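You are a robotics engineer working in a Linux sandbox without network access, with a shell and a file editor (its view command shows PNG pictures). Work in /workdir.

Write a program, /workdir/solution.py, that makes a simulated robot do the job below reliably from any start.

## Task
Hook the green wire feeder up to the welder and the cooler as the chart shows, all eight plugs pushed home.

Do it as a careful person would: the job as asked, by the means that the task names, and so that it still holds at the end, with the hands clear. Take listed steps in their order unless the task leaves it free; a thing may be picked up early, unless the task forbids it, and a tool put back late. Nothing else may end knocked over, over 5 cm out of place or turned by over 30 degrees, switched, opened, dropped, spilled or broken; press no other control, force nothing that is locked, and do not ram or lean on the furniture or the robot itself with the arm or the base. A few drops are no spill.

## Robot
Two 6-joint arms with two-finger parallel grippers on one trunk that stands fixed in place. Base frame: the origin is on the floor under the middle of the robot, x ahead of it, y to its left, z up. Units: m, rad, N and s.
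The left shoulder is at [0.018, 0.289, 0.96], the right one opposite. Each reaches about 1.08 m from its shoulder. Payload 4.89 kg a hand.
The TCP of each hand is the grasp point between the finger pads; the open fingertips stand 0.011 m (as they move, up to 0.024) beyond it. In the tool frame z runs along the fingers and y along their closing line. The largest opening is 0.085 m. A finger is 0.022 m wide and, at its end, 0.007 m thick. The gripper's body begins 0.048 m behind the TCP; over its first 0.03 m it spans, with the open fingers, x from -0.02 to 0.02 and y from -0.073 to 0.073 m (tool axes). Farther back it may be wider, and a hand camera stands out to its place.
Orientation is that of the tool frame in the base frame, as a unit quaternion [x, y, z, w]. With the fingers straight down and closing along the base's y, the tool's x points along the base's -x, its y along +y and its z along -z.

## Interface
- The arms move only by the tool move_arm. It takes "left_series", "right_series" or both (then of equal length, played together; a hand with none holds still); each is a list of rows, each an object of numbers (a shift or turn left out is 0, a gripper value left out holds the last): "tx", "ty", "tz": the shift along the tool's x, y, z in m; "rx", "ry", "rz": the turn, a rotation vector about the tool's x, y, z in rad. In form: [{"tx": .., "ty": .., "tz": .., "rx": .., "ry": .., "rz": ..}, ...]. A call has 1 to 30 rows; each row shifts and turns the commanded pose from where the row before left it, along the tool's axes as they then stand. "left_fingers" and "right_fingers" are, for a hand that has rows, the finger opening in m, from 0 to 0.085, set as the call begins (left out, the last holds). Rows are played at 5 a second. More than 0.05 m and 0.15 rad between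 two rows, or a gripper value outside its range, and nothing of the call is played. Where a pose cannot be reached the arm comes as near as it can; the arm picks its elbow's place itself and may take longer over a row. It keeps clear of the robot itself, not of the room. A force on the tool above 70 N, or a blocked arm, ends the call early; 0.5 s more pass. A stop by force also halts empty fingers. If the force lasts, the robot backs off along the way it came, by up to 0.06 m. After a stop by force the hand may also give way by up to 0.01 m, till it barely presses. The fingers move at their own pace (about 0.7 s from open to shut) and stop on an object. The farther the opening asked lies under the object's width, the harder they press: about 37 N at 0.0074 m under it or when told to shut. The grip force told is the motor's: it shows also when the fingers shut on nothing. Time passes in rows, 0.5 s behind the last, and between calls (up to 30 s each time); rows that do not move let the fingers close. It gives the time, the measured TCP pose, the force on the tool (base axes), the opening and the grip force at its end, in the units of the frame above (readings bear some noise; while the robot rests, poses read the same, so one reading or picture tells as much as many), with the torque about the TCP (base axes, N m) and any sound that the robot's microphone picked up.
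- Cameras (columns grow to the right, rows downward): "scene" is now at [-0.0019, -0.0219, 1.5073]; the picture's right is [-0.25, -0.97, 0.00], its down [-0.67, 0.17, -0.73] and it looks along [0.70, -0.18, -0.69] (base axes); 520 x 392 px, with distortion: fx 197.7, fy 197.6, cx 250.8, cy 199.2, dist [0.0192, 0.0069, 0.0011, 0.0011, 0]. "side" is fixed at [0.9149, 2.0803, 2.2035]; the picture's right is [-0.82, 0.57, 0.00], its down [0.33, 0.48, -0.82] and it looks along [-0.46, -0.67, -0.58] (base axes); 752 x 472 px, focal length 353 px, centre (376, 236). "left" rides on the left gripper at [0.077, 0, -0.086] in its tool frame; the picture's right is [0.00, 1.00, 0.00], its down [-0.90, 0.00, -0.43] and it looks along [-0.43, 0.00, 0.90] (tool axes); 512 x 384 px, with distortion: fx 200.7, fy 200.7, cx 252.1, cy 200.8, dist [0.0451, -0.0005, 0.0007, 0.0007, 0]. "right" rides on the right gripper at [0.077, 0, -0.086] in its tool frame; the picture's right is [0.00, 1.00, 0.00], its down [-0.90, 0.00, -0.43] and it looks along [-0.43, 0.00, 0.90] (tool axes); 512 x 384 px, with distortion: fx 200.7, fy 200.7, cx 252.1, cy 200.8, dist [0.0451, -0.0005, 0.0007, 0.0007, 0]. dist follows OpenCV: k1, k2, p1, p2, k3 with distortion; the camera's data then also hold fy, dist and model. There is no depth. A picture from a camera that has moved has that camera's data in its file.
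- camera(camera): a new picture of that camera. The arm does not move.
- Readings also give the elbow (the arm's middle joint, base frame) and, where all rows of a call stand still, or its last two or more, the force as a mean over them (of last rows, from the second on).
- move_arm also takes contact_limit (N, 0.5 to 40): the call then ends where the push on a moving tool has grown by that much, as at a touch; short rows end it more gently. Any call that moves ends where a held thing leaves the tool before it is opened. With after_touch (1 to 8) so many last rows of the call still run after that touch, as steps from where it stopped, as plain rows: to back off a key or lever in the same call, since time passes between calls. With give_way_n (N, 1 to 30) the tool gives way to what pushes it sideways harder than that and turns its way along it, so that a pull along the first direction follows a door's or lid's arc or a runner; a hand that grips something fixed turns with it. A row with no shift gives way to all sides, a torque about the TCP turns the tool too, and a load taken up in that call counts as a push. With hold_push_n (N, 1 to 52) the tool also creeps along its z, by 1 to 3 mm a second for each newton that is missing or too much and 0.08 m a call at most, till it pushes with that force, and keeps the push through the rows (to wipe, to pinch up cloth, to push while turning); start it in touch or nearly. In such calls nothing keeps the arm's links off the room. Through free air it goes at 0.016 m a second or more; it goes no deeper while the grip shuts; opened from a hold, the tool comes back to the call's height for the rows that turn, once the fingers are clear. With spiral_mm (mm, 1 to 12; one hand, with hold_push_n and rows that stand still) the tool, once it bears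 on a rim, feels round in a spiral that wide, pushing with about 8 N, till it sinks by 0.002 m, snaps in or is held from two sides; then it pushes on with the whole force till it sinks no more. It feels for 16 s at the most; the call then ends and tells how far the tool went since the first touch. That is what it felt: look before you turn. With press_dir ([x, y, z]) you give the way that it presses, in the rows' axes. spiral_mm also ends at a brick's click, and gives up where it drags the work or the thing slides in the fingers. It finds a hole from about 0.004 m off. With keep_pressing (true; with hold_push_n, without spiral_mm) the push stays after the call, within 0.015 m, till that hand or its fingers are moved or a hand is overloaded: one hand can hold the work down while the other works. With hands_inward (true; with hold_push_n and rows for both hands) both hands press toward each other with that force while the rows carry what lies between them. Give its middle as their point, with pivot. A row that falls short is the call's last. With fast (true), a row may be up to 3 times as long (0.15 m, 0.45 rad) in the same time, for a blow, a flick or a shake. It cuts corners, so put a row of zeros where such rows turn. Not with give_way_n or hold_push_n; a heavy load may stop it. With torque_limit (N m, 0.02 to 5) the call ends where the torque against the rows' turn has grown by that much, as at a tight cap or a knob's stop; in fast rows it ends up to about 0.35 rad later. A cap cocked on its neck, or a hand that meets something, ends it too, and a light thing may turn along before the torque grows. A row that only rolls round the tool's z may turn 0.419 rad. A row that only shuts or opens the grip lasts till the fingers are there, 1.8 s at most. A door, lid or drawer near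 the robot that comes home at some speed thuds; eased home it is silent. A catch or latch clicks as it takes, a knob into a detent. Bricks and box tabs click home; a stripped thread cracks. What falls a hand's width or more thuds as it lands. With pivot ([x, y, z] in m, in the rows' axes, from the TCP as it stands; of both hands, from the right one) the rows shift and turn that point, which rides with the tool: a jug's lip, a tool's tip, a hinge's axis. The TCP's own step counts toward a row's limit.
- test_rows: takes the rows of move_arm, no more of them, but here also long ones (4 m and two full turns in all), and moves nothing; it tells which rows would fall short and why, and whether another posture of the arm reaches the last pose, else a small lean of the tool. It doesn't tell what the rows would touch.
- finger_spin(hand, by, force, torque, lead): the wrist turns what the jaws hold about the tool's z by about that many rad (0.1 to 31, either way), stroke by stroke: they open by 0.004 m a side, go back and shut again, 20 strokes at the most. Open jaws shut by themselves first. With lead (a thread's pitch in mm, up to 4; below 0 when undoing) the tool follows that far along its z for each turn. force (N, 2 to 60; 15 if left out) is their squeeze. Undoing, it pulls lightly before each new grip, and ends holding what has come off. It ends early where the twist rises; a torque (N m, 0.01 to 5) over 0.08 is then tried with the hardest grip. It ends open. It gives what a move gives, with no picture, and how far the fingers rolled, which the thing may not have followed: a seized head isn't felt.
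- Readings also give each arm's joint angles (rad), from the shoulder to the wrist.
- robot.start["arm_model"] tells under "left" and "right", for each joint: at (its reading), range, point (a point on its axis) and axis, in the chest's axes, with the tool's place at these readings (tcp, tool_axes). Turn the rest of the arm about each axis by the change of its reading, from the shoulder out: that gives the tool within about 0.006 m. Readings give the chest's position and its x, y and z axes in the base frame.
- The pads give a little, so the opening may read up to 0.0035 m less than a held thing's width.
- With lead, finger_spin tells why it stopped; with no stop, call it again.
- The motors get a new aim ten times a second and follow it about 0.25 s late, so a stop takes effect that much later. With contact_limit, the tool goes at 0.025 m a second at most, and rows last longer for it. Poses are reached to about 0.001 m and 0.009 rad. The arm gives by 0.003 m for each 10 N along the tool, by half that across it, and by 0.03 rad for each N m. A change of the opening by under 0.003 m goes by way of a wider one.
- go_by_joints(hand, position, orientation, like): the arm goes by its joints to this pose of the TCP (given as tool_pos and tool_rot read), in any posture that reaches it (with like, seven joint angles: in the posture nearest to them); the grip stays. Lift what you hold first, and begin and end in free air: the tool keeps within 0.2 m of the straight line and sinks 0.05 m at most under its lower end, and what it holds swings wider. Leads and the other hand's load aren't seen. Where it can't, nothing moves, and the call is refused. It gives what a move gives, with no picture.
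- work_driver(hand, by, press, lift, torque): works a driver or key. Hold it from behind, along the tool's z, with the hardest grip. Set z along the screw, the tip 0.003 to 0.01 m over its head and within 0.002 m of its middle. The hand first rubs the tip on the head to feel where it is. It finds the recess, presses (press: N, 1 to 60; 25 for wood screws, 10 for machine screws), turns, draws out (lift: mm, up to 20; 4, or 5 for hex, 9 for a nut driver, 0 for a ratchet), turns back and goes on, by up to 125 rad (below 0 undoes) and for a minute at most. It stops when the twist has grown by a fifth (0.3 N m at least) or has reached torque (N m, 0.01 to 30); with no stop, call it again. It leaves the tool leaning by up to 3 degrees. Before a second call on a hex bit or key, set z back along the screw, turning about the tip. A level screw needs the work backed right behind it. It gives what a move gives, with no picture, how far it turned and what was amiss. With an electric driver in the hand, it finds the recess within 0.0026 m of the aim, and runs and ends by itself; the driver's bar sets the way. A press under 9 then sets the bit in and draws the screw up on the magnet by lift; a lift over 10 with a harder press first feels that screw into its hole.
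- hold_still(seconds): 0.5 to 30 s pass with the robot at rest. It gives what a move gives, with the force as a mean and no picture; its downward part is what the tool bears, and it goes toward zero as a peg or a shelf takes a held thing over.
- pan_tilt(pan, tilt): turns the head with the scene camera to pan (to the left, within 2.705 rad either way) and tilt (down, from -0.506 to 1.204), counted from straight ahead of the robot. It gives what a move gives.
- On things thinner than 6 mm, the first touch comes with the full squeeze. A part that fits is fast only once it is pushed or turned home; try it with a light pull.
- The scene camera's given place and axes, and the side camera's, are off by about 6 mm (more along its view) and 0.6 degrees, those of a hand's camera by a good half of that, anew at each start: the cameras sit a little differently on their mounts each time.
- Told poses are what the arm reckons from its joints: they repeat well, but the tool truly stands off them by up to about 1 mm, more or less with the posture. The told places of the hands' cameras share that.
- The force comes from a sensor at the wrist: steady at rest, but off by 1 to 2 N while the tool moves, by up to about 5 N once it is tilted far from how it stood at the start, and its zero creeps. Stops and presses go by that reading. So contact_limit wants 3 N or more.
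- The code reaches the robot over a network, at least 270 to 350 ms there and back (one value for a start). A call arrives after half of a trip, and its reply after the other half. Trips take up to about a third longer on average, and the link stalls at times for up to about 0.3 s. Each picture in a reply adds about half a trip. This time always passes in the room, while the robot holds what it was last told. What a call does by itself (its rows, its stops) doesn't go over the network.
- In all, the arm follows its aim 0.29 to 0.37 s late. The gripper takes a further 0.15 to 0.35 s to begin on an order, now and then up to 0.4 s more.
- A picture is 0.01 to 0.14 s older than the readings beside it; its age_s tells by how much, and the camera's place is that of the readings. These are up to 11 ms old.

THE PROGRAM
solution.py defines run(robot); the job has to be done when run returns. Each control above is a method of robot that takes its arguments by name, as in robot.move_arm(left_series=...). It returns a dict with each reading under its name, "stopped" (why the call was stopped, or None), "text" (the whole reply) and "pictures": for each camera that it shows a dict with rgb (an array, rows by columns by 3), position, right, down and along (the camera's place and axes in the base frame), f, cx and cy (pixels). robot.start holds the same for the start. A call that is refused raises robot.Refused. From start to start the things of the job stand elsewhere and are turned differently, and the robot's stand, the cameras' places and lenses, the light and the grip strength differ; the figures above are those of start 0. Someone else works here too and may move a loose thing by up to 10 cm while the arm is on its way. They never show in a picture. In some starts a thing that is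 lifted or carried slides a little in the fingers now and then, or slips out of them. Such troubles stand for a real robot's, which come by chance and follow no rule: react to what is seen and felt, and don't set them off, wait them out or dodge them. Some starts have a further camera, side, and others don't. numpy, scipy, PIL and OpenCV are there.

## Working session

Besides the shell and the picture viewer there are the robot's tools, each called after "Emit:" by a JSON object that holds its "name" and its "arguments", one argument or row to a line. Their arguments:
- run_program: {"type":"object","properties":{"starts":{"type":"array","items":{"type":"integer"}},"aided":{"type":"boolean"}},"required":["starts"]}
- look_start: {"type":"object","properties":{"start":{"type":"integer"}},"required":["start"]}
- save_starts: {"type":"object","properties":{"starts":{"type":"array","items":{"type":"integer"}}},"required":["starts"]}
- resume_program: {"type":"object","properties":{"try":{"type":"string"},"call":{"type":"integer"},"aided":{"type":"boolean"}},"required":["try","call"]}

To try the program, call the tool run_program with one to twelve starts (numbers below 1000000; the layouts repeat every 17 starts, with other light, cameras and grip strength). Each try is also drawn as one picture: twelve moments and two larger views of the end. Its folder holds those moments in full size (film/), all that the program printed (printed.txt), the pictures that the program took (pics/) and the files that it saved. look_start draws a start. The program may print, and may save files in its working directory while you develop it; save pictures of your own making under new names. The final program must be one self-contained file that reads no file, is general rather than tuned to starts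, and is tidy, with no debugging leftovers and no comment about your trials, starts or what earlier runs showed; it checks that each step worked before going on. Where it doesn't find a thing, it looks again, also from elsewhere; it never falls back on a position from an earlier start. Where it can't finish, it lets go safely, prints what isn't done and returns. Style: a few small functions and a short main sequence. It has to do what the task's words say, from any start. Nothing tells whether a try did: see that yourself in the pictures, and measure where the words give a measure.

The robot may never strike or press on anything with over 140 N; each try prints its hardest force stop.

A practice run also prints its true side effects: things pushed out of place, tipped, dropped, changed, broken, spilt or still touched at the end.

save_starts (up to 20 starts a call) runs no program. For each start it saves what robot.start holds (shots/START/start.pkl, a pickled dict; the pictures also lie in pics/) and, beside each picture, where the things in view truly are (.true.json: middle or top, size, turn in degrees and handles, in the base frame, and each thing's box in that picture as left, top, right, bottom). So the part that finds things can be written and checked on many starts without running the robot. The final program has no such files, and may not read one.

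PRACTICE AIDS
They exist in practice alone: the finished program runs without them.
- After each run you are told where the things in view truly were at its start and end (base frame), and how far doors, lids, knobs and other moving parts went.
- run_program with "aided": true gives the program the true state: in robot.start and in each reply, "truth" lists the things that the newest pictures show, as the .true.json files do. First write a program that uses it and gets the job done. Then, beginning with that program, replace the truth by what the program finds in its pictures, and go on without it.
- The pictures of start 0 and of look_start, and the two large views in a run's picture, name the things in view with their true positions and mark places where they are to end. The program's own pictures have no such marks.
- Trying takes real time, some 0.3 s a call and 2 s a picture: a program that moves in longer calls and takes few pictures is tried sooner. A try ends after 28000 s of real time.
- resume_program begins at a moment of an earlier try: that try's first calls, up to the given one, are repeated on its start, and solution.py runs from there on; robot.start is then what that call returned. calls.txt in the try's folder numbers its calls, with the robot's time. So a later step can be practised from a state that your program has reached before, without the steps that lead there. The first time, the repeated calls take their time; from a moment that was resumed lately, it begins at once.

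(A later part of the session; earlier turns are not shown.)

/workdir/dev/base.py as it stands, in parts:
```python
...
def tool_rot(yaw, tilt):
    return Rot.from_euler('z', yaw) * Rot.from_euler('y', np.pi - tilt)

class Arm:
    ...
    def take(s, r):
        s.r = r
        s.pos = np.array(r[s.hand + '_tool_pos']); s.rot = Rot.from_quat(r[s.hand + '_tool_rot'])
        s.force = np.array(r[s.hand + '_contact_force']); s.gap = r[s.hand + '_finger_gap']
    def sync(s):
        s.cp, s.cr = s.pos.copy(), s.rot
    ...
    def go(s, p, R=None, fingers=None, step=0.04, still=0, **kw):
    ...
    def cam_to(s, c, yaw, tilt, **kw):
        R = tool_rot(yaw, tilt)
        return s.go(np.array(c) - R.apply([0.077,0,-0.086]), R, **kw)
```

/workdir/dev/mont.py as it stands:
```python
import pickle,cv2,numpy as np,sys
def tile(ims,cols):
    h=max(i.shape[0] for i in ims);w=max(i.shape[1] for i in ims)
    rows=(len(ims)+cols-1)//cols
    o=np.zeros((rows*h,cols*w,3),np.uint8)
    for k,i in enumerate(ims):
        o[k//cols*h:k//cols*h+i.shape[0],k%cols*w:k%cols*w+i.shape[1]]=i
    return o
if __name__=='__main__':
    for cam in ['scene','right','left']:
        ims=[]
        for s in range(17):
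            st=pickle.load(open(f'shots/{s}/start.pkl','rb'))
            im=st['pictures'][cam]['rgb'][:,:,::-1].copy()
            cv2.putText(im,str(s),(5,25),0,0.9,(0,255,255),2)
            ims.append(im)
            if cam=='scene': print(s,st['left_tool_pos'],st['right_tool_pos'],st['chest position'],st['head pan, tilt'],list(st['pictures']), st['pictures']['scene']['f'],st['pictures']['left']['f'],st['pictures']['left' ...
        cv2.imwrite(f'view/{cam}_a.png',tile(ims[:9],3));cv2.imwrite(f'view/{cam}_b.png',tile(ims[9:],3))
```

Emit:
{"name": "run_program", "arguments": {
  "starts": [0]
}}

```text
start 0: the program ran to its end; ended at 32 s after 16 calls; force stops 1, the hardest at 70 N; side effects: none; picture: runs/002_start0/film.png
truly, at the start (base frame, m): black power lead middle [0.675, -0.314, 0.747]; black plug middle [0.758, -0.246, 0.752], turned -85.0 degrees; black plug middle [0.768, -0.366, 0.752], turned -85.0 degrees; yellow control lead middle [0.678, -0.352, 0.744]; yellow plug middle [0.758, -0.189, 0.749], turned -72.0 degrees; yellow plug middle [0.838, -0.436, 0.749], turned -72.0 degrees; blue hose middle [0.688, 0.086, 0.745]; blue plug middle [0.774, 0.149, 0.748], turned -88.0 degrees; blue plug middle [0.778, 0.029, 0.748], turned -88.0 degrees; red hose middle [0.655, 0.047, 0.745]; red plug middle [0.752, 0.196, 0.748], turned -78.0 degrees; red plug middle [0.804, -0.048, 0.748], turned -78.0 degrees
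truly, at the end (base frame, m): black power lead middle [0.675, -0.314, 0.747]; black plug middle [0.758, -0.246, 0.752], turned -85.0 degrees; black plug middle [0.768, -0.366, 0.752], turned -85.0 degrees; yellow control lead middle [0.678, -0.352, 0.744]; yellow plug middle [0.758, -0.189, 0.749], turned -72.0 degrees; yellow plug middle [0.838, -0.436, 0.749], turned -72.0 degrees; blue hose middle [0.688, 0.086, 0.745]; blue plug middle [0.774, 0.149, 0.748], turned -88.0 degrees; blue plug middle [0.778, 0.029, 0.748], turned -88.0 degrees; red hose middle [0.655, 0.047, 0.745]; red plug middle [0.752, 0.196, 0.748], turned -78.0 degrees; red plug middle [0.804, -0.048, 0.748], turned -78.0 degrees; red inverter welder middle [1.054, -0.403, 0.851], turned -97.0 degrees; green wire feeder middle [1.057, -0.105, 0.841], turned -90.0 degrees
ck: 2.6
left_tool_pos: [0.448, 0.1542, 1.2098]
left_tool_rot: [0.0, 1.0, 0.0, 0.0]
left_contact_force: [-0.7, -0.2, 0.2]
left_wrist_torque: [0.03, -0.1, 0.01]
left_finger_gap: 0.0853
left_gripper_force: 0.0
left_joint angles: [0.312, -0.082, 0.0, 1.478, 1.396, 1.571, 0.312]
left_elbow: [0.025, 0.4241, 1.3839]
right_tool_pos: [0.7431, -0.3293, 0.8933]
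right_tool_rot: [-0.001, 0.984, 0.0, -0.175]
right_contact_force: [-0.4, -0.1, 1.0]
right_wrist_torque: [0.03, -0.1, 0.02]
right_finger_gap: 0.0853
right_gripper_force: 0.1
right_joint angles: [-0.058, 0.756, 0.0, 1.11, 1.515, 1.59, -0.054]
right_elbow: [0.3521, -0.4299, 1.2691]
right joints allow a turn about the tool's z of: [2.967, -2.967]
chest position: [-0.0002, 0.0001, 0.9601]
chest axes: [[1.0, 0.0001, 0.0001], [-0.0001, 1.0, -0.0001], [-0.0001, 0.0001, 1.0]]
head pan, tilt: [-0.255, 0.757]
taken ['stopped', 'text', 'taken', 'pictures']
right go [ 0.7809 -0.33    0.7819] -> [ 0.7812 -0.3296  0.7828] rot err 0.0047 F [-0.2 -0.2  0.7] gap 0.0853 None [] 4.6
right go [ 0.8524 -0.39    0.8437] -> [ 0.8526 -0.3898  0.8442] rot err 0.0053 F [ 0.7 -1.  -0.9] gap 0.0853 None [] 6.9
right go [ 0.8897 -0.39    0.814 ] -> [ 0.8898 -0.3891  0.8143] rot err 0.0046 F [-0.1 -1.  -0.6] gap 0.0853 None [] 8.2
right go [ 0.8524 -0.15    0.8437] -> [ 0.8519 -0.1499  0.8435] rot err 0.004 F [ 1.  -1.8 -1.2] gap 0.0853 None [] 10.6
right go [ 0.8897 -0.15    0.814 ] -> [ 0.8804 -0.1494  0.8214] rot err 0.016 F [-0.8 -0.4  0. ] gap 0.0853 stopped in row 2 (right hand): the force on the tool passed its limit at 70 N (the readings are from after the stop); the commanded pose is now the measured one [] 12.1
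right go [ 0.8124 -0.15    0.9737] -> [ 0.8122 -0.1502  0.9734] rot err 0.0047 F [ 1.5 -1.  -1.7] gap 0.0853 None [] 14.0
right go [ 0.9105 -0.15    1.0834] -> [ 0.9103 -0.1508  1.0834] rot err 0.0076 F [ 1.4 -2.9 -2.4] gap 0.0853 None [] 16.0
right go [ 1.0105 -0.15    1.0834] -> [ 1.0103 -0.1505  1.0824] rot err 0.0046 F [ 1.7 -2.7 -2.2] gap 0.0853 None [] 17.6
right go [ 0.7261 -0.3     0.9046] -> [ 0.7262 -0.3008  0.9034] rot err 0.0088 F [ 1.1 -1.  -0.9] gap 0.0853 None [] 20.6
left go [0.777 0.1   0.814] -> [0.7776 0.0993 0.8137] rot err 0.002 F [-0.4 -0.1  0.1] gap 0.0853 None [] 24.3
left go [0.8524 0.1    0.8437] -> [0.8529 0.0995 0.8446] rot err 0.0025 F [-2.   0.  -1.4] gap 0.0853 None [] 26.4
left go [ 0.66   -0.0346  0.9637] -> [ 0.6605 -0.0352  0.9635] rot err 0.0063 F [-1.   0.1  0. ] gap 0.0853 None [] 31.0
```

View /workdir/runs/002_start0/film.png

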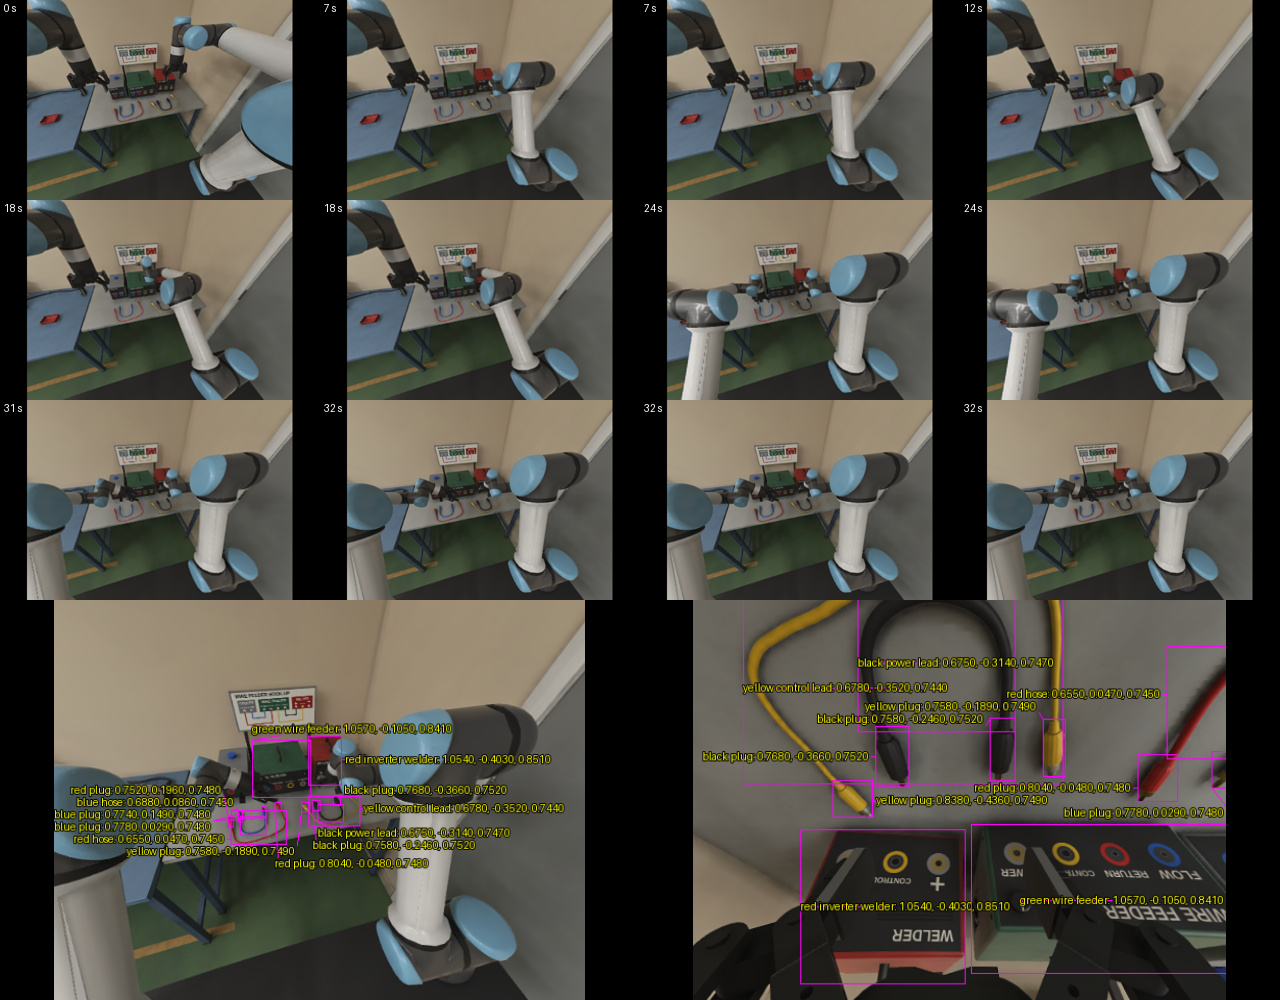

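```bash
cd /workdir; ls -R runs/002_start0; head -40 runs/002_start0/printed.txt; cat runs/002_start0/calls.txt | cut -c1-200
```

```text
runs/002_start0:
calls.txt
film
film.png
pics
printed.txt
solution.py

runs/002_start0/film:
00_0s.png
01_7s.png
02_7s.png
03_12s.png
04_18s.png
05_18s.png
06_24s.png
07_24s.png
08_31s.png
09_32s.png
10_32s.png
11_32s.png

runs/002_start0/pics:
000_left.json
000_left.png
000_right.json
000_right.png
000_scene.json
000_scene.png
000_side.json
000_side.png
002_right.json
002_right.png
020_side.json
020_side.png
021_scene.json
021_scene.png
right go [ 0.7429 -0.33    0.8929] -> [ 0.7431 -0.3293  0.8933] rot err 0.0036 F [-0.4 -0.1  1. ] gap 0.0853 None [] 2.6
clock: 2.6
left_tool_pos: [0.448, 0.1542, 1.2098]
left_tool_rot: [0.0, 1.0, 0.0, 0.0]
left_contact_force: [-0.7, -0.2, 0.2]
left_wrist_torque: [0.03, -0.1, 0.01]
left_finger_gap: 0.0853
left_gripper_force: 0.0
left_joint angles: [0.312, -0.082, 0.0, 1.478, 1.396, 1.571, 0.312]
left_elbow: [0.025, 0.4241, 1.3839]
right_tool_pos: [0.7431, -0.3293, 0.8933]
right_tool_rot: [-0.001, 0.984, 0.0, -0.175]
right_contact_force: [-0.4, -0.1, 1.0]
right_wrist_torque: [0.03, -0.1, 0.02]
right_finger_gap: 0.0853
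right_gripper_force: 0.1
right_joint angles: [-0.058, 0.756, 0.0, 1.11, 1.515, 1.59, -0.054]
right_elbow: [0.3521, -0.4299, 1.2691]
right joints allow a turn about the tool's z of: [2.967, -2.967]
chest position: [-0.0002, 0.0001, 0.9601]
chest axes: [[1.0, 0.0001, 0.0001], [-0.0001, 1.0, -0.0001], [-0.0001, 0.0001, 1.0]]
head pan, tilt: [-0.255, 0.757]
taken ['stopped', 'text', 'taken', 'pictures']
right go [ 0.7809 -0.33    0.7819] -> [ 0.7812 -0.3296  0.7828] rot err 0.0047 F [-0.2 -0.2  0.7] gap 0.0853 None [] 4.6
right go [ 0.8524 -0.39    0.8437] -> [ 0.8526 -0.3898  0.8442] rot err 0.0053 F [ 0.7 -1.  -0.9] gap 0.0853 None [] 6.9
right go [ 0.8897 -0.39    0.814 ] -> [ 0.8898 -0.3891  0.8143] rot err 0.0046 F [-0.1 -1.  -0.6] gap 0.0853 None [] 8.2
right go [ 0.8524 -0.15    0.8437] -> [ 0.8519 -0.1499  0.8435] rot err 0.004 F [ 1.  -1.8 -1.2] gap 0.0853 None [] 10.6
right go [ 0.8897 -0.15    0.814 ] -> [ 0.8804 -0.1494  0.8214] rot err 0.016 F [-0.8 -0.4  0. ] gap 0.0853 stopped in row 2 (right hand): the force on the tool passed its limit at 70 N (the readings are from after the stop); the commanded pose is now the measured one [] 12.1
right go [ 0.8124 -0.15    0.9737] -> [ 0.8122 -0.1502  0.9734] rot err 0.0047 F [ 1.5 -1.  -1.7] gap 0.0853 None [] 14.0
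right go [ 0.9105 -0.15    1.0834] -> [ 0.9103 -0.1508  1.0834] rot err 0.0076 F [ 1.4 -2.9 -2.4] gap 0.0853 None [] 16.0
right go [ 1.0105 -0.15    1.0834] -> [ 1.0103 -0.1505  1.0824] rot err 0.0046 F [ 1.7 -2.7 -2.2] gap 0.0853 None [] 17.6
right go [ 0.7261 -0.3     0.9046] -> [ 0.7262 -0.3008  0.9034] rot err 0.0088 F [ 1.1 -1.  -0.9] gap 0.0853 None [] 20.6
left go [0.777 0.1   0.814] -> [0.7776 0.0993 0.8137] rot err 0.002 F [-0.4 -0.1  0.1] gap 0.0853 None [] 24.3
left go [0.8524 0.1    0.8437] -> [0.8529 0.0995 0.8446] rot err 0.0025 F [-2.   0.  -1.4] gap 0.0853 None [] 26.4
left go [ 0.66   -0.0346  0.9637] -> [ 0.6605 -0.0352  0.9635] rot err 0.0063 F [-1.   0.1  0. ] gap 0.0853 None [] 31.0
1 2.6 s move_arm
2 2.9 s camera
3 4.6 s move_arm
4 6.9 s move_arm
5 8.2 s move_arm
6 10.6 s move_arm
7 12.1 s move_arm
8 14.0 s move_arm
9 16.0 s move_arm
10 17.6 s move_arm
11 20.6 s move_arm
12 24.3 s move_arm
13 26.4 s move_arm
14 31.0 s move_arm
15 31.3 s camera
16 31.8 s camera
```

```bash
cd /workdir; cat dev/base.py > solution.py; cat >> solution.py <<'E'
def run(robot):
    L, R = Arm(robot,'left'), Arm(robot,'right')
    d = np.radians
    def v(A,*a,**k):
        A.cam_to(*a,**k); robot.camera(camera=A.hand)
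    v(R,[0.70,-0.33,1.0],0,d(-20))
    v(R,[0.72,-0.33,0.88],0,d(-10))
    v(R,[0.74,-0.39,0.87],0,d(35))
    v(R,[0.78,-0.39,0.85],0,d(30))
    v(R,[0.74,-0.15,0.87],0,d(35))
    v(R,[0.70,-0.15,1.0],0,d(35))
    v(R,[0.80,-0.15,1.05],0,d(45))
    v(R,[0.90,-0.15,1.05],0,d(45))
    v(R,[1.02,-0.15,1.10],0,d(45))
    v(R,[0.80,-0.15,1.10],0,d(45))
    v(R,[0.62,-0.3,0.95],0,d(25))
    v(L,[0.70,0.1,0.9],0,d(0))
    v(L,[0.74,0.1,0.87],0,d(35))
    v(L,[0.66,0.04,0.92],d(-90),d(55))
    robot.camera(camera='side'); robot.camera(camera='scene')
E
```

```text
(no output)
```

Emit:
{"name": "run_program", "arguments": {
  "starts": [0],
  "aided": true
}}

```text
start 0: the program ran to its end; ended at 41 s after 30 calls; force stops 0; side effects: none; picture: runs/003_start0/film.png
truly, at the start (base frame, m): black power lead middle [0.675, -0.314, 0.747]; black plug middle [0.758, -0.246, 0.752], turned -85.0 degrees; black plug middle [0.768, -0.366, 0.752], turned -85.0 degrees; yellow control lead middle [0.678, -0.352, 0.744]; yellow plug middle [0.758, -0.189, 0.749], turned -72.0 degrees; yellow plug middle [0.838, -0.436, 0.749], turned -72.0 degrees; blue hose middle [0.688, 0.086, 0.745]; blue plug middle [0.774, 0.149, 0.748], turned -88.0 degrees; blue plug middle [0.778, 0.029, 0.748], turned -88.0 degrees; red hose middle [0.655, 0.047, 0.745]; red plug middle [0.752, 0.196, 0.748], turned -78.0 degrees; red plug middle [0.804, -0.048, 0.748], turned -78.0 degrees
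truly, at the end (base frame, m): black power lead middle [0.675, -0.314, 0.747]; black plug middle [0.758, -0.246, 0.752], turned -85.0 degrees; black plug middle [0.768, -0.366, 0.752], turned -85.0 degrees; yellow control lead middle [0.678, -0.352, 0.744]; yellow plug middle [0.758, -0.189, 0.749], turned -72.0 degrees; yellow plug middle [0.838, -0.436, 0.749], turned -72.0 degrees; blue hose middle [0.688, 0.086, 0.745]; blue plug middle [0.774, 0.149, 0.748], turned -88.0 degrees; blue plug middle [0.778, 0.029, 0.748], turned -88.0 degrees; red hose middle [0.655, 0.047, 0.745]; red plug middle [0.752, 0.196, 0.748], turned -78.0 degrees; red plug middle [0.804, -0.048, 0.748], turned -78.0 degrees; green wire feeder middle [1.056, -0.105, 0.841], turned -90.0 degrees; red inverter welder middle [1.054, -0.403, 0.851], turned -97.0 degrees
right go [ 0.7429 -0.33    0.8929] -> [ 0.7427 -0.3293  0.8934] rot err 0.0036 F [-0.4 -0.4  1.1] gap 0.0853 None [] 2.6
right go [ 0.7809 -0.33    0.7819] -> [ 0.7807 -0.3297  0.7823] rot err 0.0017 F [-0.1 -0.2  0.7] gap 0.0853 None [] 4.8
right go [ 0.8524 -0.39    0.8437] -> [ 0.8525 -0.3895  0.8449] rot err 0.0053 F [ 0.6 -1.3 -1.2] gap 0.0853 None [] 7.6
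right go [ 0.8897 -0.39    0.814 ] -> [ 0.8895 -0.3894  0.814 ] rot err 0.0045 F [ 0.7 -0.9 -1.4] gap 0.0853 None [] 9.6
right go [ 0.8524 -0.15    0.8437] -> [ 0.8526 -0.1492  0.8442] rot err 0.0053 F [ 1.3 -1.3 -1.3] gap 0.0853 None [] 12.4
right go [ 0.8124 -0.15    0.9737] -> [ 0.8121 -0.15    0.9738] rot err 0.0056 F [ 1.6 -1.5 -1.5] gap 0.0853 None [] 14.6
right go [ 0.9153 -0.15    1.0436] -> [ 0.9143 -0.1497  1.0441] rot err 0.0024 F [ 0.6 -2.  -1.8] gap 0.0853 None [] 16.8
right go [ 1.0153 -0.15    1.0436] -> [ 1.0145 -0.1495  1.0445] rot err 0.0024 F [ 0.6 -2.  -1.5] gap 0.0853 None [] 18.8
right go [ 1.1353 -0.15    1.0936] -> [ 1.0609 -0.15    1.0633] rot err 0.0024 F [ 1.1 -1.7 -1.8] gap 0.0853 None [] 20.7
right go [ 0.9153 -0.15    1.0936] -> [ 0.843  -0.1504  1.0631] rot err 0.0021 F [ 1.4 -1.7 -1.6] gap 0.0853 None [] 24.3
right go [ 0.7261 -0.3     0.9046] -> [ 0.6533 -0.3007  0.8735] rot err 0.0058 F [ 0.9 -1.1 -1.1] gap 0.0853 None [] 28.2
left go [0.777 0.1   0.814] -> [0.777  0.0995 0.8144] rot err 0.004 F [-0.2 -0.2 -0.1] gap 0.0853 None [] 32.2
left go [0.8524 0.1    0.8437] -> [0.8521 0.0997 0.8445] rot err 0.0053 F [-1.8 -0.3 -0.7] gap 0.0853 None [] 34.9
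left go [ 0.66   -0.0746  0.9337] -> [ 0.6603 -0.0752  0.9349] rot err 0.0059 F [-0.8  0.5 -0.4] gap 0.0853 None [] 39.3
```

```bash
cd /workdir; ls runs/003_start0/pics; cat > dev/show.py <<'E'
import sys,glob,cv2,os
sys.path.insert(0,'/workdir/dev')
from mont import tile
# usage: show.py out cols scale files...
out,cols,sc=sys.argv[1],int(sys.argv[2]),float(sys.argv[3])
ims=[]
for f in sys.argv[4:]:
    im=cv2.imread(f)
    if 'left' in f or 'right' in f: im=im[::-1,::-1].copy()
    im=cv2.resize(im,None,fx=sc,fy=sc,interpolation=cv2.INTER_CUBIC if sc>1 else cv2.INTER_AREA)
    cv2.putText(im,os.path.basename(f)[:-4],(5,15),0,0.5,(0,255,255),1)
    ims.append(im)
cv2.imwrite('/workdir/view/'+out+'.png',tile(ims,cols))
E
python3 dev/show.py a 3 1 $(ls runs/003_start0/pics/*_right.png | tail -n +2) $(ls runs/003_start0/pics/*_left.png | tail -n +2|head -1); cat runs/003_start0/pics/*_left.true.json | tail -c 1500
```

```text
000_left.json
000_left.png
000_right.json
000_right.png
000_scene.json
000_scene.png
000_side.json
000_side.png
002_right.json
002_right.png
004_right.json
004_right.png
007_right.json
007_right.png
009_right.json
009_right.png
012_right.json
012_right.png
014_right.json
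014_right.png
016_right.json
016_right.png
019_right.json
019_right.png
021_right.json
021_right.png
024_right.json
024_right.png
026_right.json
026_right.png
029_left.json
029_left.png
031_left.json
031_left.png
034_left.json
034_left.png
035_side.json
035_side.png
036_scene.json
036_scene.pngcat: 'runs/003_start0/pics/*_left.true.json': No such file or directory
```

View /workdir/view/a.png

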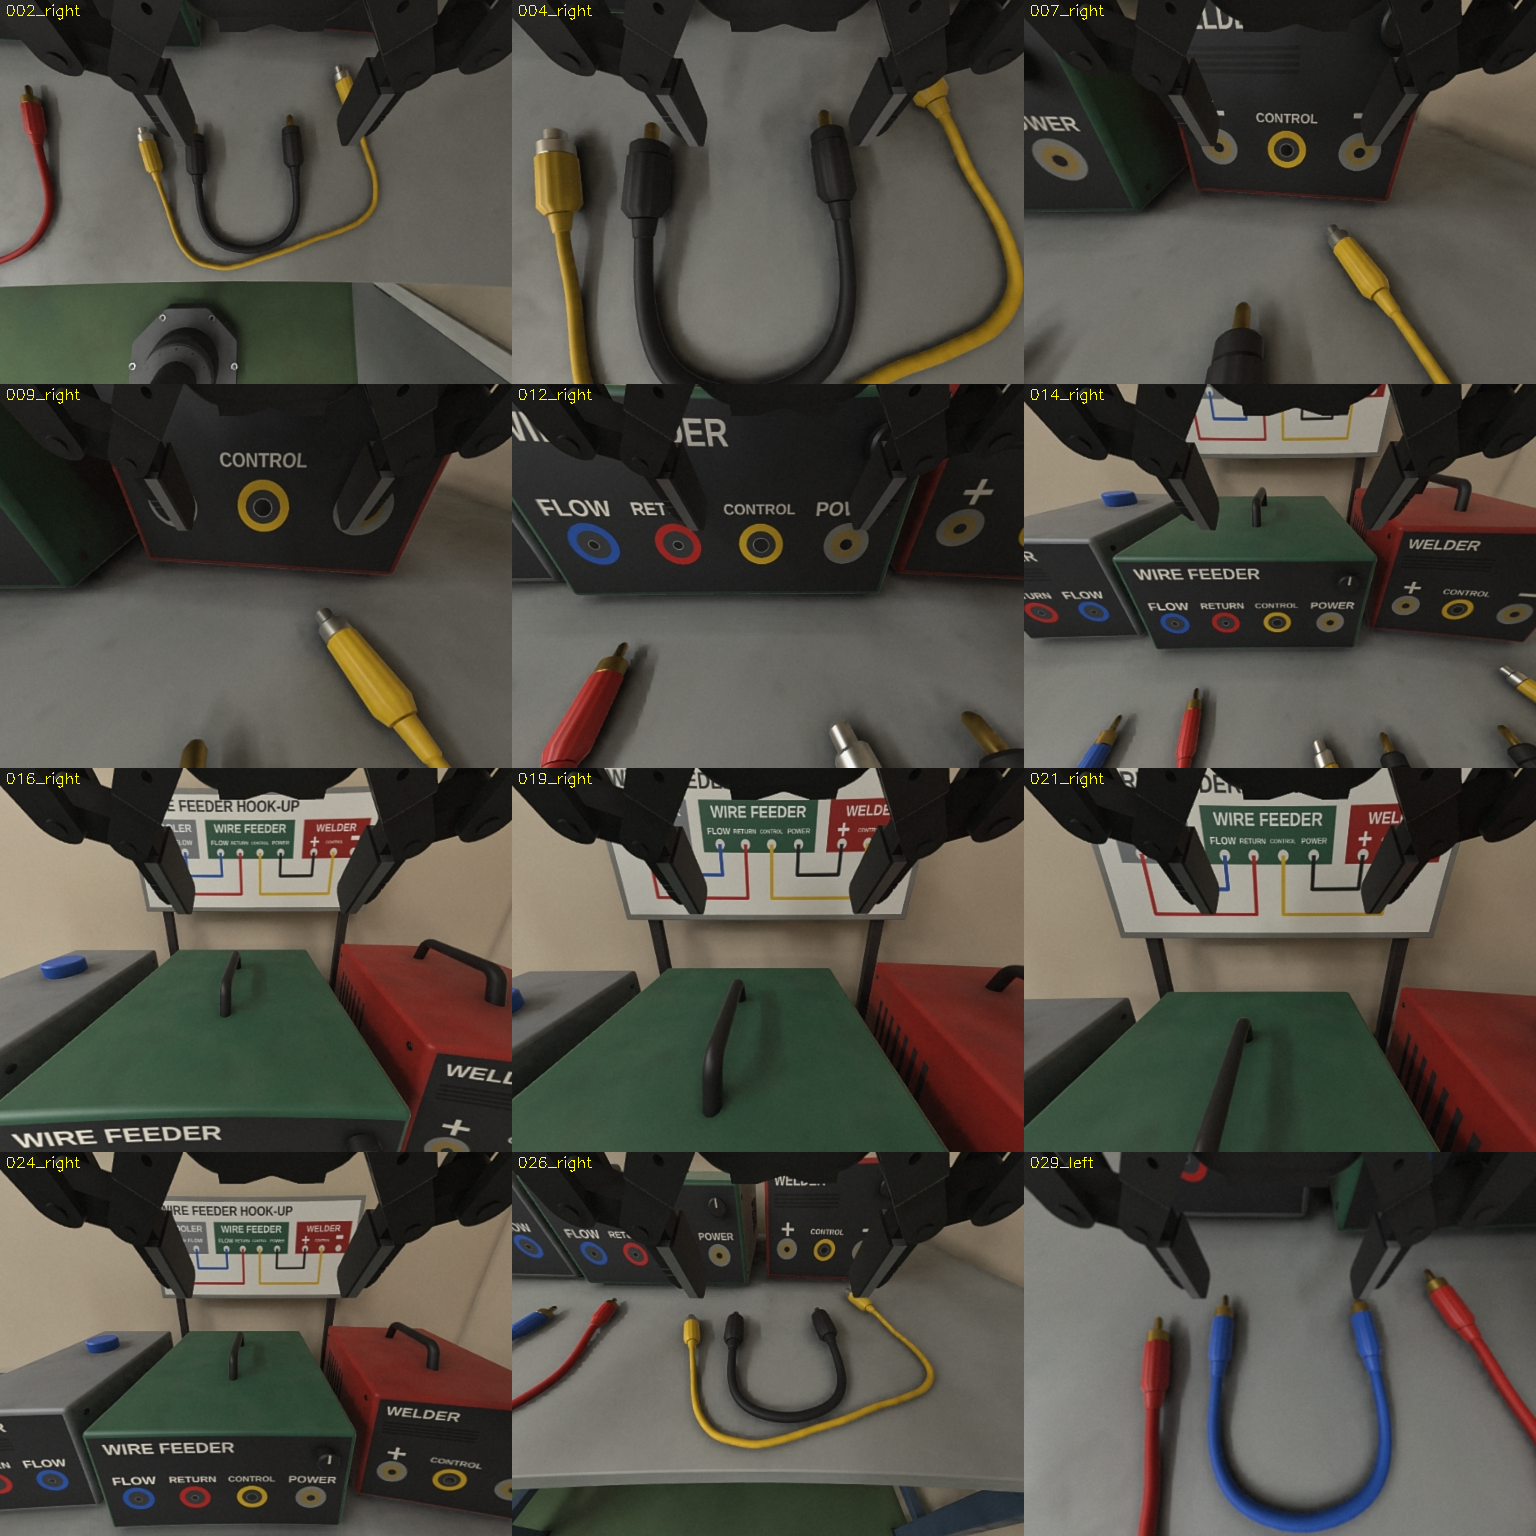

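```bash
cd /workdir; cat > dev/cam.py <<'E'
import json,cv2,numpy as np
def load(f):
    p=json.load(open(f[:-4]+'.json')); p={k:(np.array(v) if isinstance(v,list) else v) for k,v in p.items()}
    p['rgb']=cv2.imread(f)[:,:,::-1].copy(); return p
def K(p): return np.array([[p['f'],0,p['cx']],[0,p.get('fy',p['f']),p['cy']],[0,0,1.]])
def axes(p): return np.array([p['right'],p['down'],p['along']])
def project(p,X):
    X=np.asarray(X,float); c=(X-p['position'])@axes(p).T
    x,y=c[...,0]/c[...,2],c[...,1]/c[...,2]
    k1,k2,p1,p2,k3=p.get('dist',np.zeros(5)); r=x*x+y*y; s=1+r*(k1+r*(k2+r*k3))
    return np.stack([p['f']*(x*s+2*p1*x*y+p2*(r+2*x*x))+p['cx'],p.get('fy',p['f'])*(y*s+p1*(r+2*y*y)+2*p2*x*y)+p['cy']],-1)
def rays(p,uv):
    n=cv2.undistortPoints(np.asarray(uv,float).reshape(-1,1,2),K(p),np.array(p.get('dist',np.zeros(5)),float)).reshape(-1,2)
    d=np.c_[n,np.ones(len(n))]@axes(p); return d/np.linalg.norm(d,axis=1,keepdims=True)
def ortho(p,o,a,b,w,h,res):
    i,j=np.meshgrid((np.arange(w)-(w-1)/2)*res,(np.arange(h)-(h-1)/2)*res)
    uv=project(p,np.array(o)+i[...,None]*np.array(a)+j[...,None]*np.array(b)).astype(np.float32)
    return cv2.remap(p['rgb'],uv[...,0],uv[...,1],cv2.INTER_CUBIC)
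E
python3 - <<'E'
import sys; sys.path.insert(0,'dev')
from cam import *; from mont import tile
import pickle
ims=[]
for s in range(17):
    p=pickle.load(open(f'shots/{s}/start.pkl','rb'))['pictures']['scene']
    im=ortho(p,[1.3,-0.15,1.1],[0,-1,0],[0,0,-1],380,200,0.002)[:,:,::-1].copy(); cv2.putText(im,str(s),(5,15),0,0.5,(0,255,255),1); ims.append(im)
cv2.imwrite('view/a.png',tile(ims,4))
d='runs/003_start0/pics/'
def crop(f,x,y,w,h,s): return cv2.resize(cv2.imread(d+f)[::-1,::-1][y:y+h,x:x+w],None,fx=s,fy=s,interpolation=cv2.INTER_CUBIC)
cv2.imwrite('view/b.png',tile([crop('009_right.png',220,80,130,100,6),crop('012_right.png',40,110,195,130,4),crop('012_right.png',200,110,195,130,4),crop('034_left.png',0,0,512,384,1.5)],2))
E
```

```text
(no output)
```

View /workdir/view/a.png

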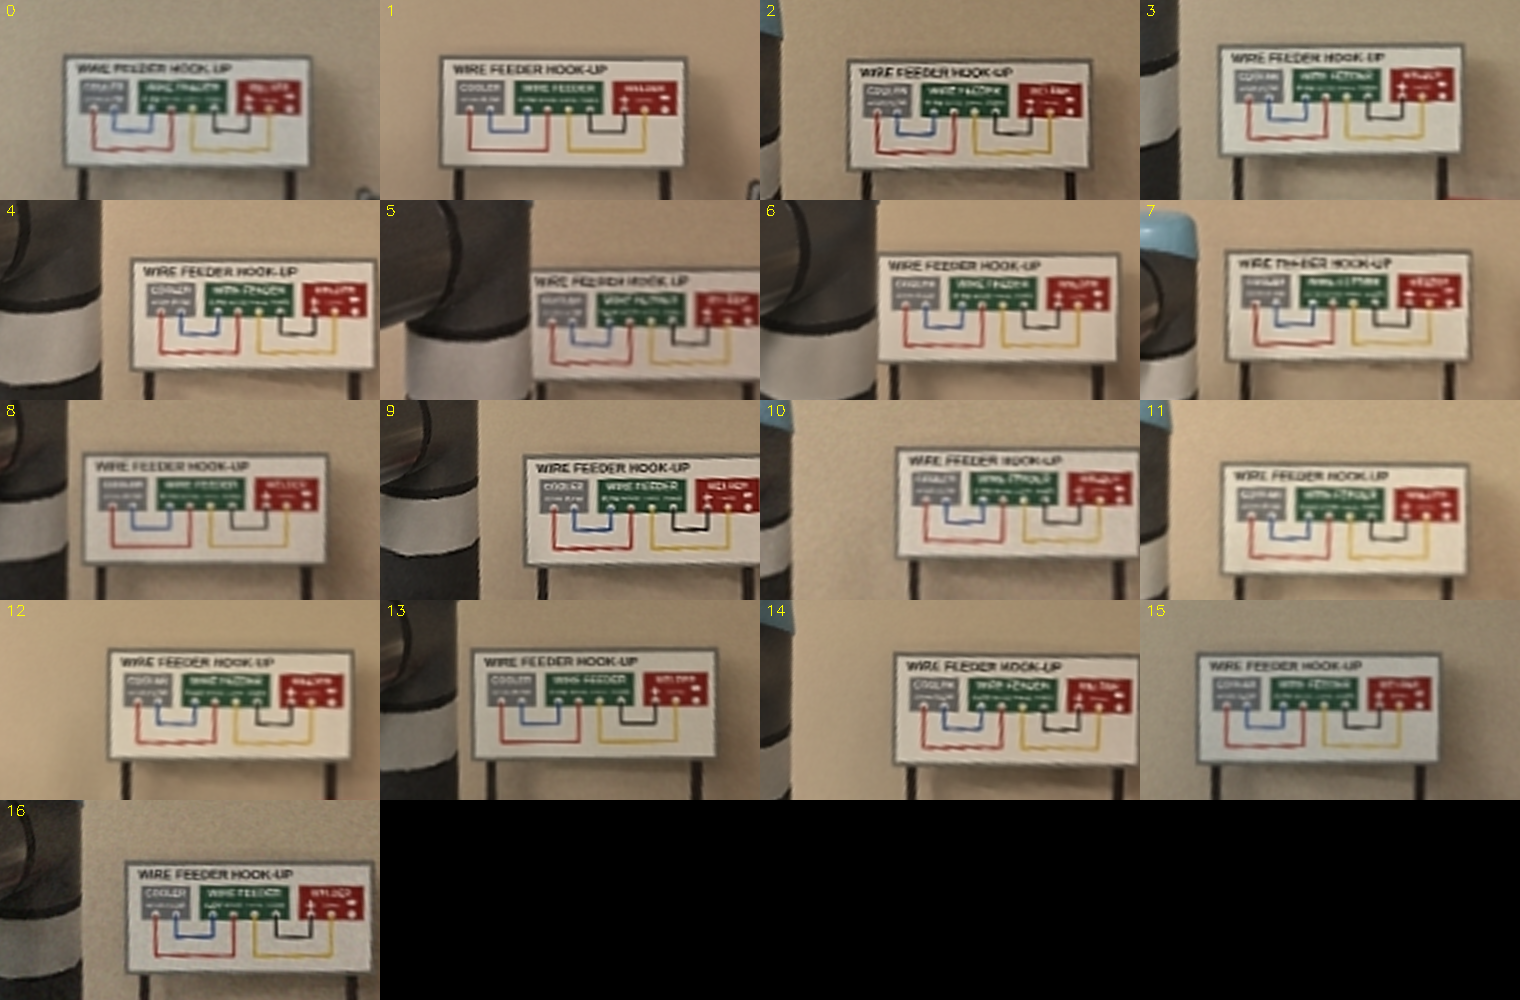

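View /workdir/view/b.png

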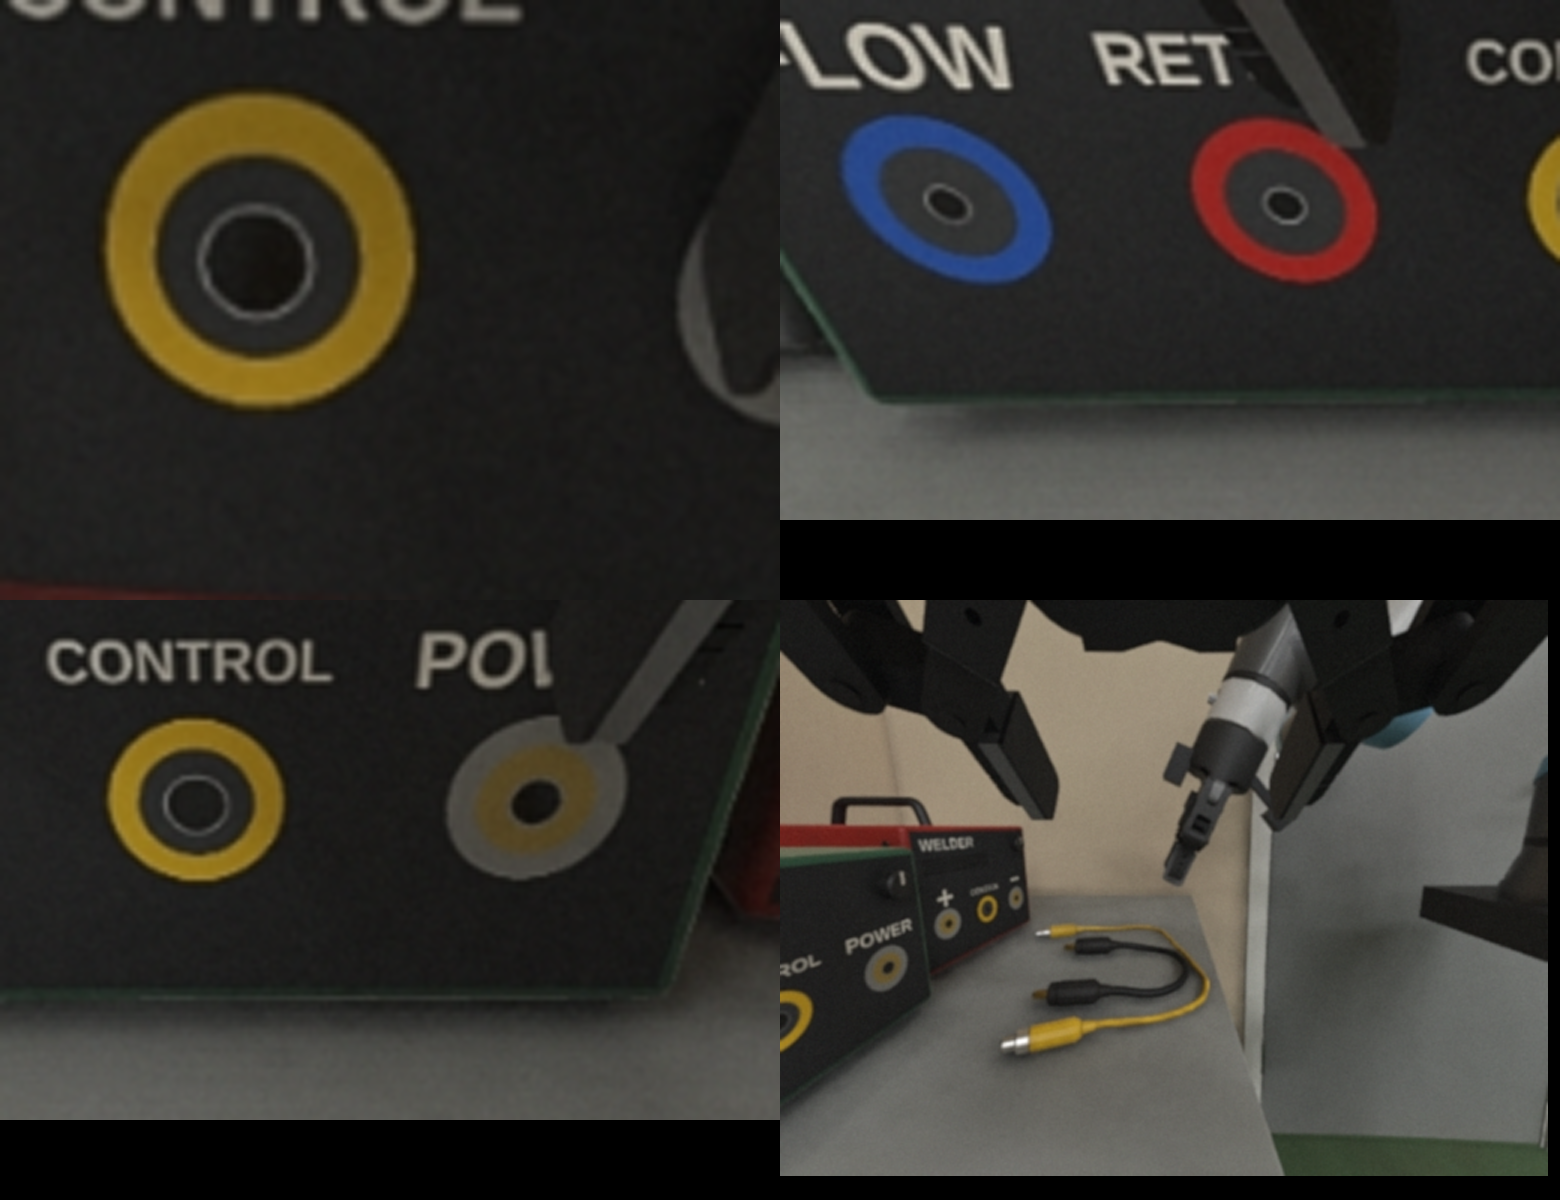

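```bash
cd /workdir; python3 - <<'E'
import sys,glob; sys.path.insert(0,'dev')
from cam import *; from mont import tile
d='runs/003_start0/pics/'
def tri(obs):
    A=np.zeros((3,3));b=np.zeros(3)
    for p,uv in obs:
        r=rays(p,[uv])[0];M=np.eye(3)-np.outer(r,r);A+=M;b+=M@p['position']
    X=np.linalg.solve(A,b); return X,[np.round(project(p,X)-uv,1) for p,uv in obs]
P={n:load(d+f'{n:03d}_right.png') for n in (7,9,12,14,24,26)}
def u(n,x,y,ox,oy): return (P[n],np.array([511-(x-ox),383-(y-oy)]))
print('f flow',tri([u(12,594,545,512,384),u(14,1174.5,623.5,1024,384),u(24,138,1499,0,1152),u(26,593,1254,512,1152)]))
print('f ret',tri([u(12,678.5,545,512,384),u(14,1226,623.5,1024,384),u(24,194.5,1498,0,1152),u(26,635,1254,512,1152)]))
print('f ctl',tri([u(12,761,544.5,512,384),u(14,1277.5,623,1024,384),u(24,252,1497,0,1152)]))
print('f pow',tri([u(12,846,544.5,512,384),u(14,1330,622.5,1024,384),u(24,310.5,1497,0,1152),u(26,719.5,1255,512,1152),u(7,1060,160,1024,0)]))
print('w +',tri([u(12,961,528,512,384),u(14,1405.5,606,1024,384),u(24,392,1472,0,1152),u(26,787,1249,512,1152),u(7,1219,147,1024,0)]))
print('w ctl',tri([u(9,262.5,508,0,384),u(14,1457.5,610,1024,384),u(24,449,1480,0,1152),u(26,824,1250,512,1152),u(7,1287,150,1024,0)]))
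ims=[]
for f,c,yaw,z in [('004_right',[0.758,-0.246],5,0.752),('004_right',[0.758,-0.189],18,0.749),('029_left',[0.774,0.149],2,0.748),('029_left',[0.752,0.196],12,0.748),('002_right',[0.758,-0.246],5,0.752),('002_right',[0.758,-0.189],18,0.749),('009_right',[0.838,-0.436],18,0.749)]:
    p=load(d+f+'.png');a=np.array([np.cos(np.radians(yaw)),np.sin(np.radians(yaw)),0]);b=np.cross(a,[0,0,1])
    im=ortho(p,[*c,z],a,b,751,251,0.0002)[:,:,::-1].copy()
    im=cv2.convertScaleAbs(im,alpha=1.6)
    for k in range(-7,8): cv2.line(im,(375+k*50,0),(375+k*50,30 if k else 60),(0,255,0))
    for k in range(-2,3): cv2.line(im,(0,125+k*50),(30,125+k*50),(0,255,0));cv2.line(im,(720,125+k*50),(750,125+k*50),(0,255,0))
    ims.append(im)
cv2.imwrite('view/a.png',tile(ims,2))
E
```

```text
f flow (array([ 0.89554855, -0.00780797,  0.80318584]), [array([-1. ,  0.7]), array([ 0.3, -0.2]), array([ 0.5, -0.4]), array([-0.2, -0.1])])
f ret (array([ 0.89389598, -0.07500746,  0.80436053]), [array([-0.8,  1.1]), array([0.4, 0.4]), array([-0.3, -0.4]), array([ 0.2, -0.7])])
f ctl (array([ 0.89506546, -0.14243471,  0.80295193]), [array([-1. , -0.1]), array([0.6, 0.3]), array([ 0.1, -0.3])])
f pow (array([ 0.89487517, -0.21263705,  0.80375754]), [array([-0.6,  1.3]), array([0.1, 0.4]), array([-0.4, -0.3]), array([ 0.6, -0.9]), array([-0.7,  0.1])])
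w + (array([ 0.92670723, -0.3280472 ,  0.80429081]), [array([0.1, 0.3]), array([-0.2,  0.3]), array([-0.6, -0. ]), array([ 0.6, -0.7]), array([-0.3,  0.1])])
w ctl (array([ 0.91888508, -0.39304796,  0.8041852 ]), [array([-1.2,  1.1]), array([0.4, 0.3]), array([-1. , -0.4]), array([ 0.6, -0.8]), array([0.3, 0.3])])
```

View /workdir/view/a.png

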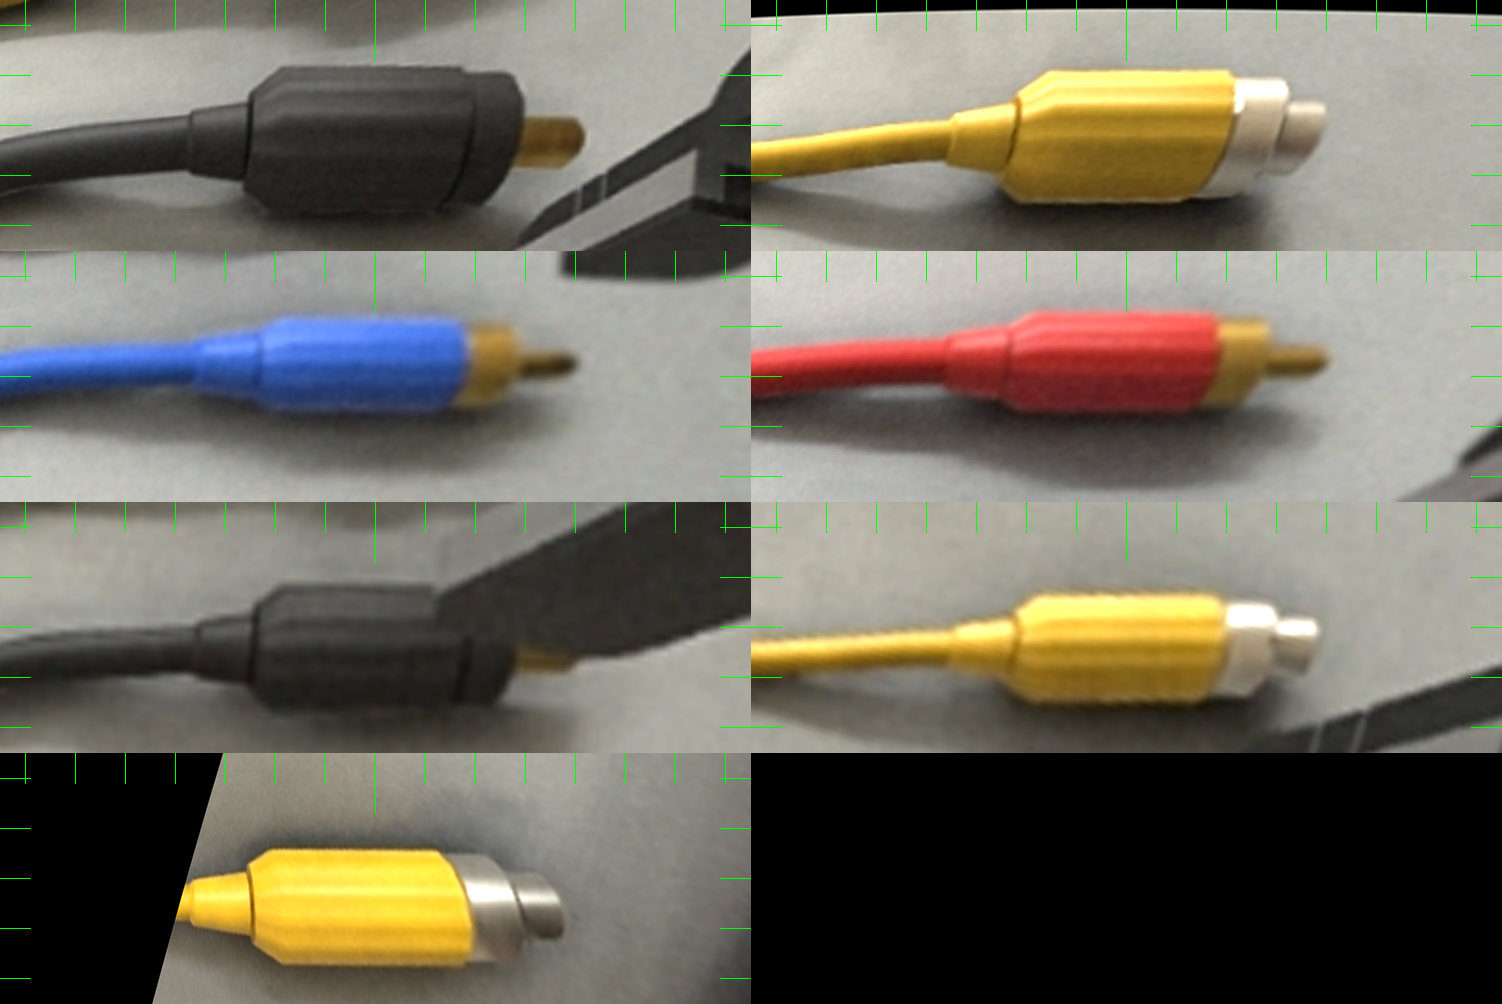

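```bash
cd /workdir; cat dev/base.py > solution.py; cat >> solution.py <<'E'
def extra(r):
    print('   TEXT:', ' | '.join(l for l in r['text'].split('\n') if not l.startswith(('left_','chest','head','right_elbow','right_joint','right_tool_rot','right joints'))))
def run(robot):
    L, R = Arm(robot,'left'), Arm(robot,'right')
    d = np.radians
    def shot():
        robot.camera(camera='right'); r=robot.camera(camera='left')
        print([ (t['centre'],t['yaw'],t['tilt']) for t in r['truth']['things'] if t['name']=='black plug'] if isinstance(r['truth'],dict) else [ (t['centre'],t['yaw'],t['tilt']) for t in r['truth'] if t['name']=='black plug'])
    L.cam_to([0.76,0.0,0.92],d(-90),d(45))
    th=d(25); Rg=tool_rot(d(5),th)
    a=np.array([np.cos(d(5)),np.sin(d(5)),0])
    c=np.array([0.758,-0.246,0.7525])
    g=c-0.005*a
    off=np.array([0,0,0.017])
    p=g-Rg.apply(off)
    R.go(p+[0,0,0.06],Rg,fingers=0.045); shot()
    r=R.go(p+[0,0,0.005]); 
    r=R.go(p+[0,0,-0.02],contact_limit=4,step=0.002); extra(r)
    R.go(R.pos+[0,0,0.002],still=2); shot()
    held=R.rot.inv().apply(c+0.0385*a-R.pos); print('tip in tool',held)
    r=R.go(R.cp,fingers=0.0,still=5); extra(r); shot()
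    R.go(R.cp+[0,0,0.052],step=0.015,still=2); shot()
    S=np.array([0.8949,-0.2126,0.8038]); Ri=tool_rot(0,th)
    R.go(S-[0.03,0,0]-Ri.apply(held),Ri,step=0.015,still=2); shot()
    R.go(S-[0.008,0,0]-Ri.apply(held),Ri,step=0.015,still=2); shot()
    r=R.go(R.cp+[0.025,0,0],contact_limit=5,step=0.002); extra(r); shot()
    r=robot.move_arm(right_series=[{'tx':0.0}]*3,hold_push_n=25,spiral_mm=5,press_dir=list(map(float,R.rot.inv().apply([1,0,0])))); R.take(r); R.sync(); extra(r); shot()
    r=R.go(R.cp,fingers=0.045,still=5); extra(r); shot()
    R.go(R.cp+[-0.02,0,0.06]); shot()
    R.cam_to([0.72,-0.3,0.98],0,0,fingers=0.085); shot()
E
```

```text
(no output)
```

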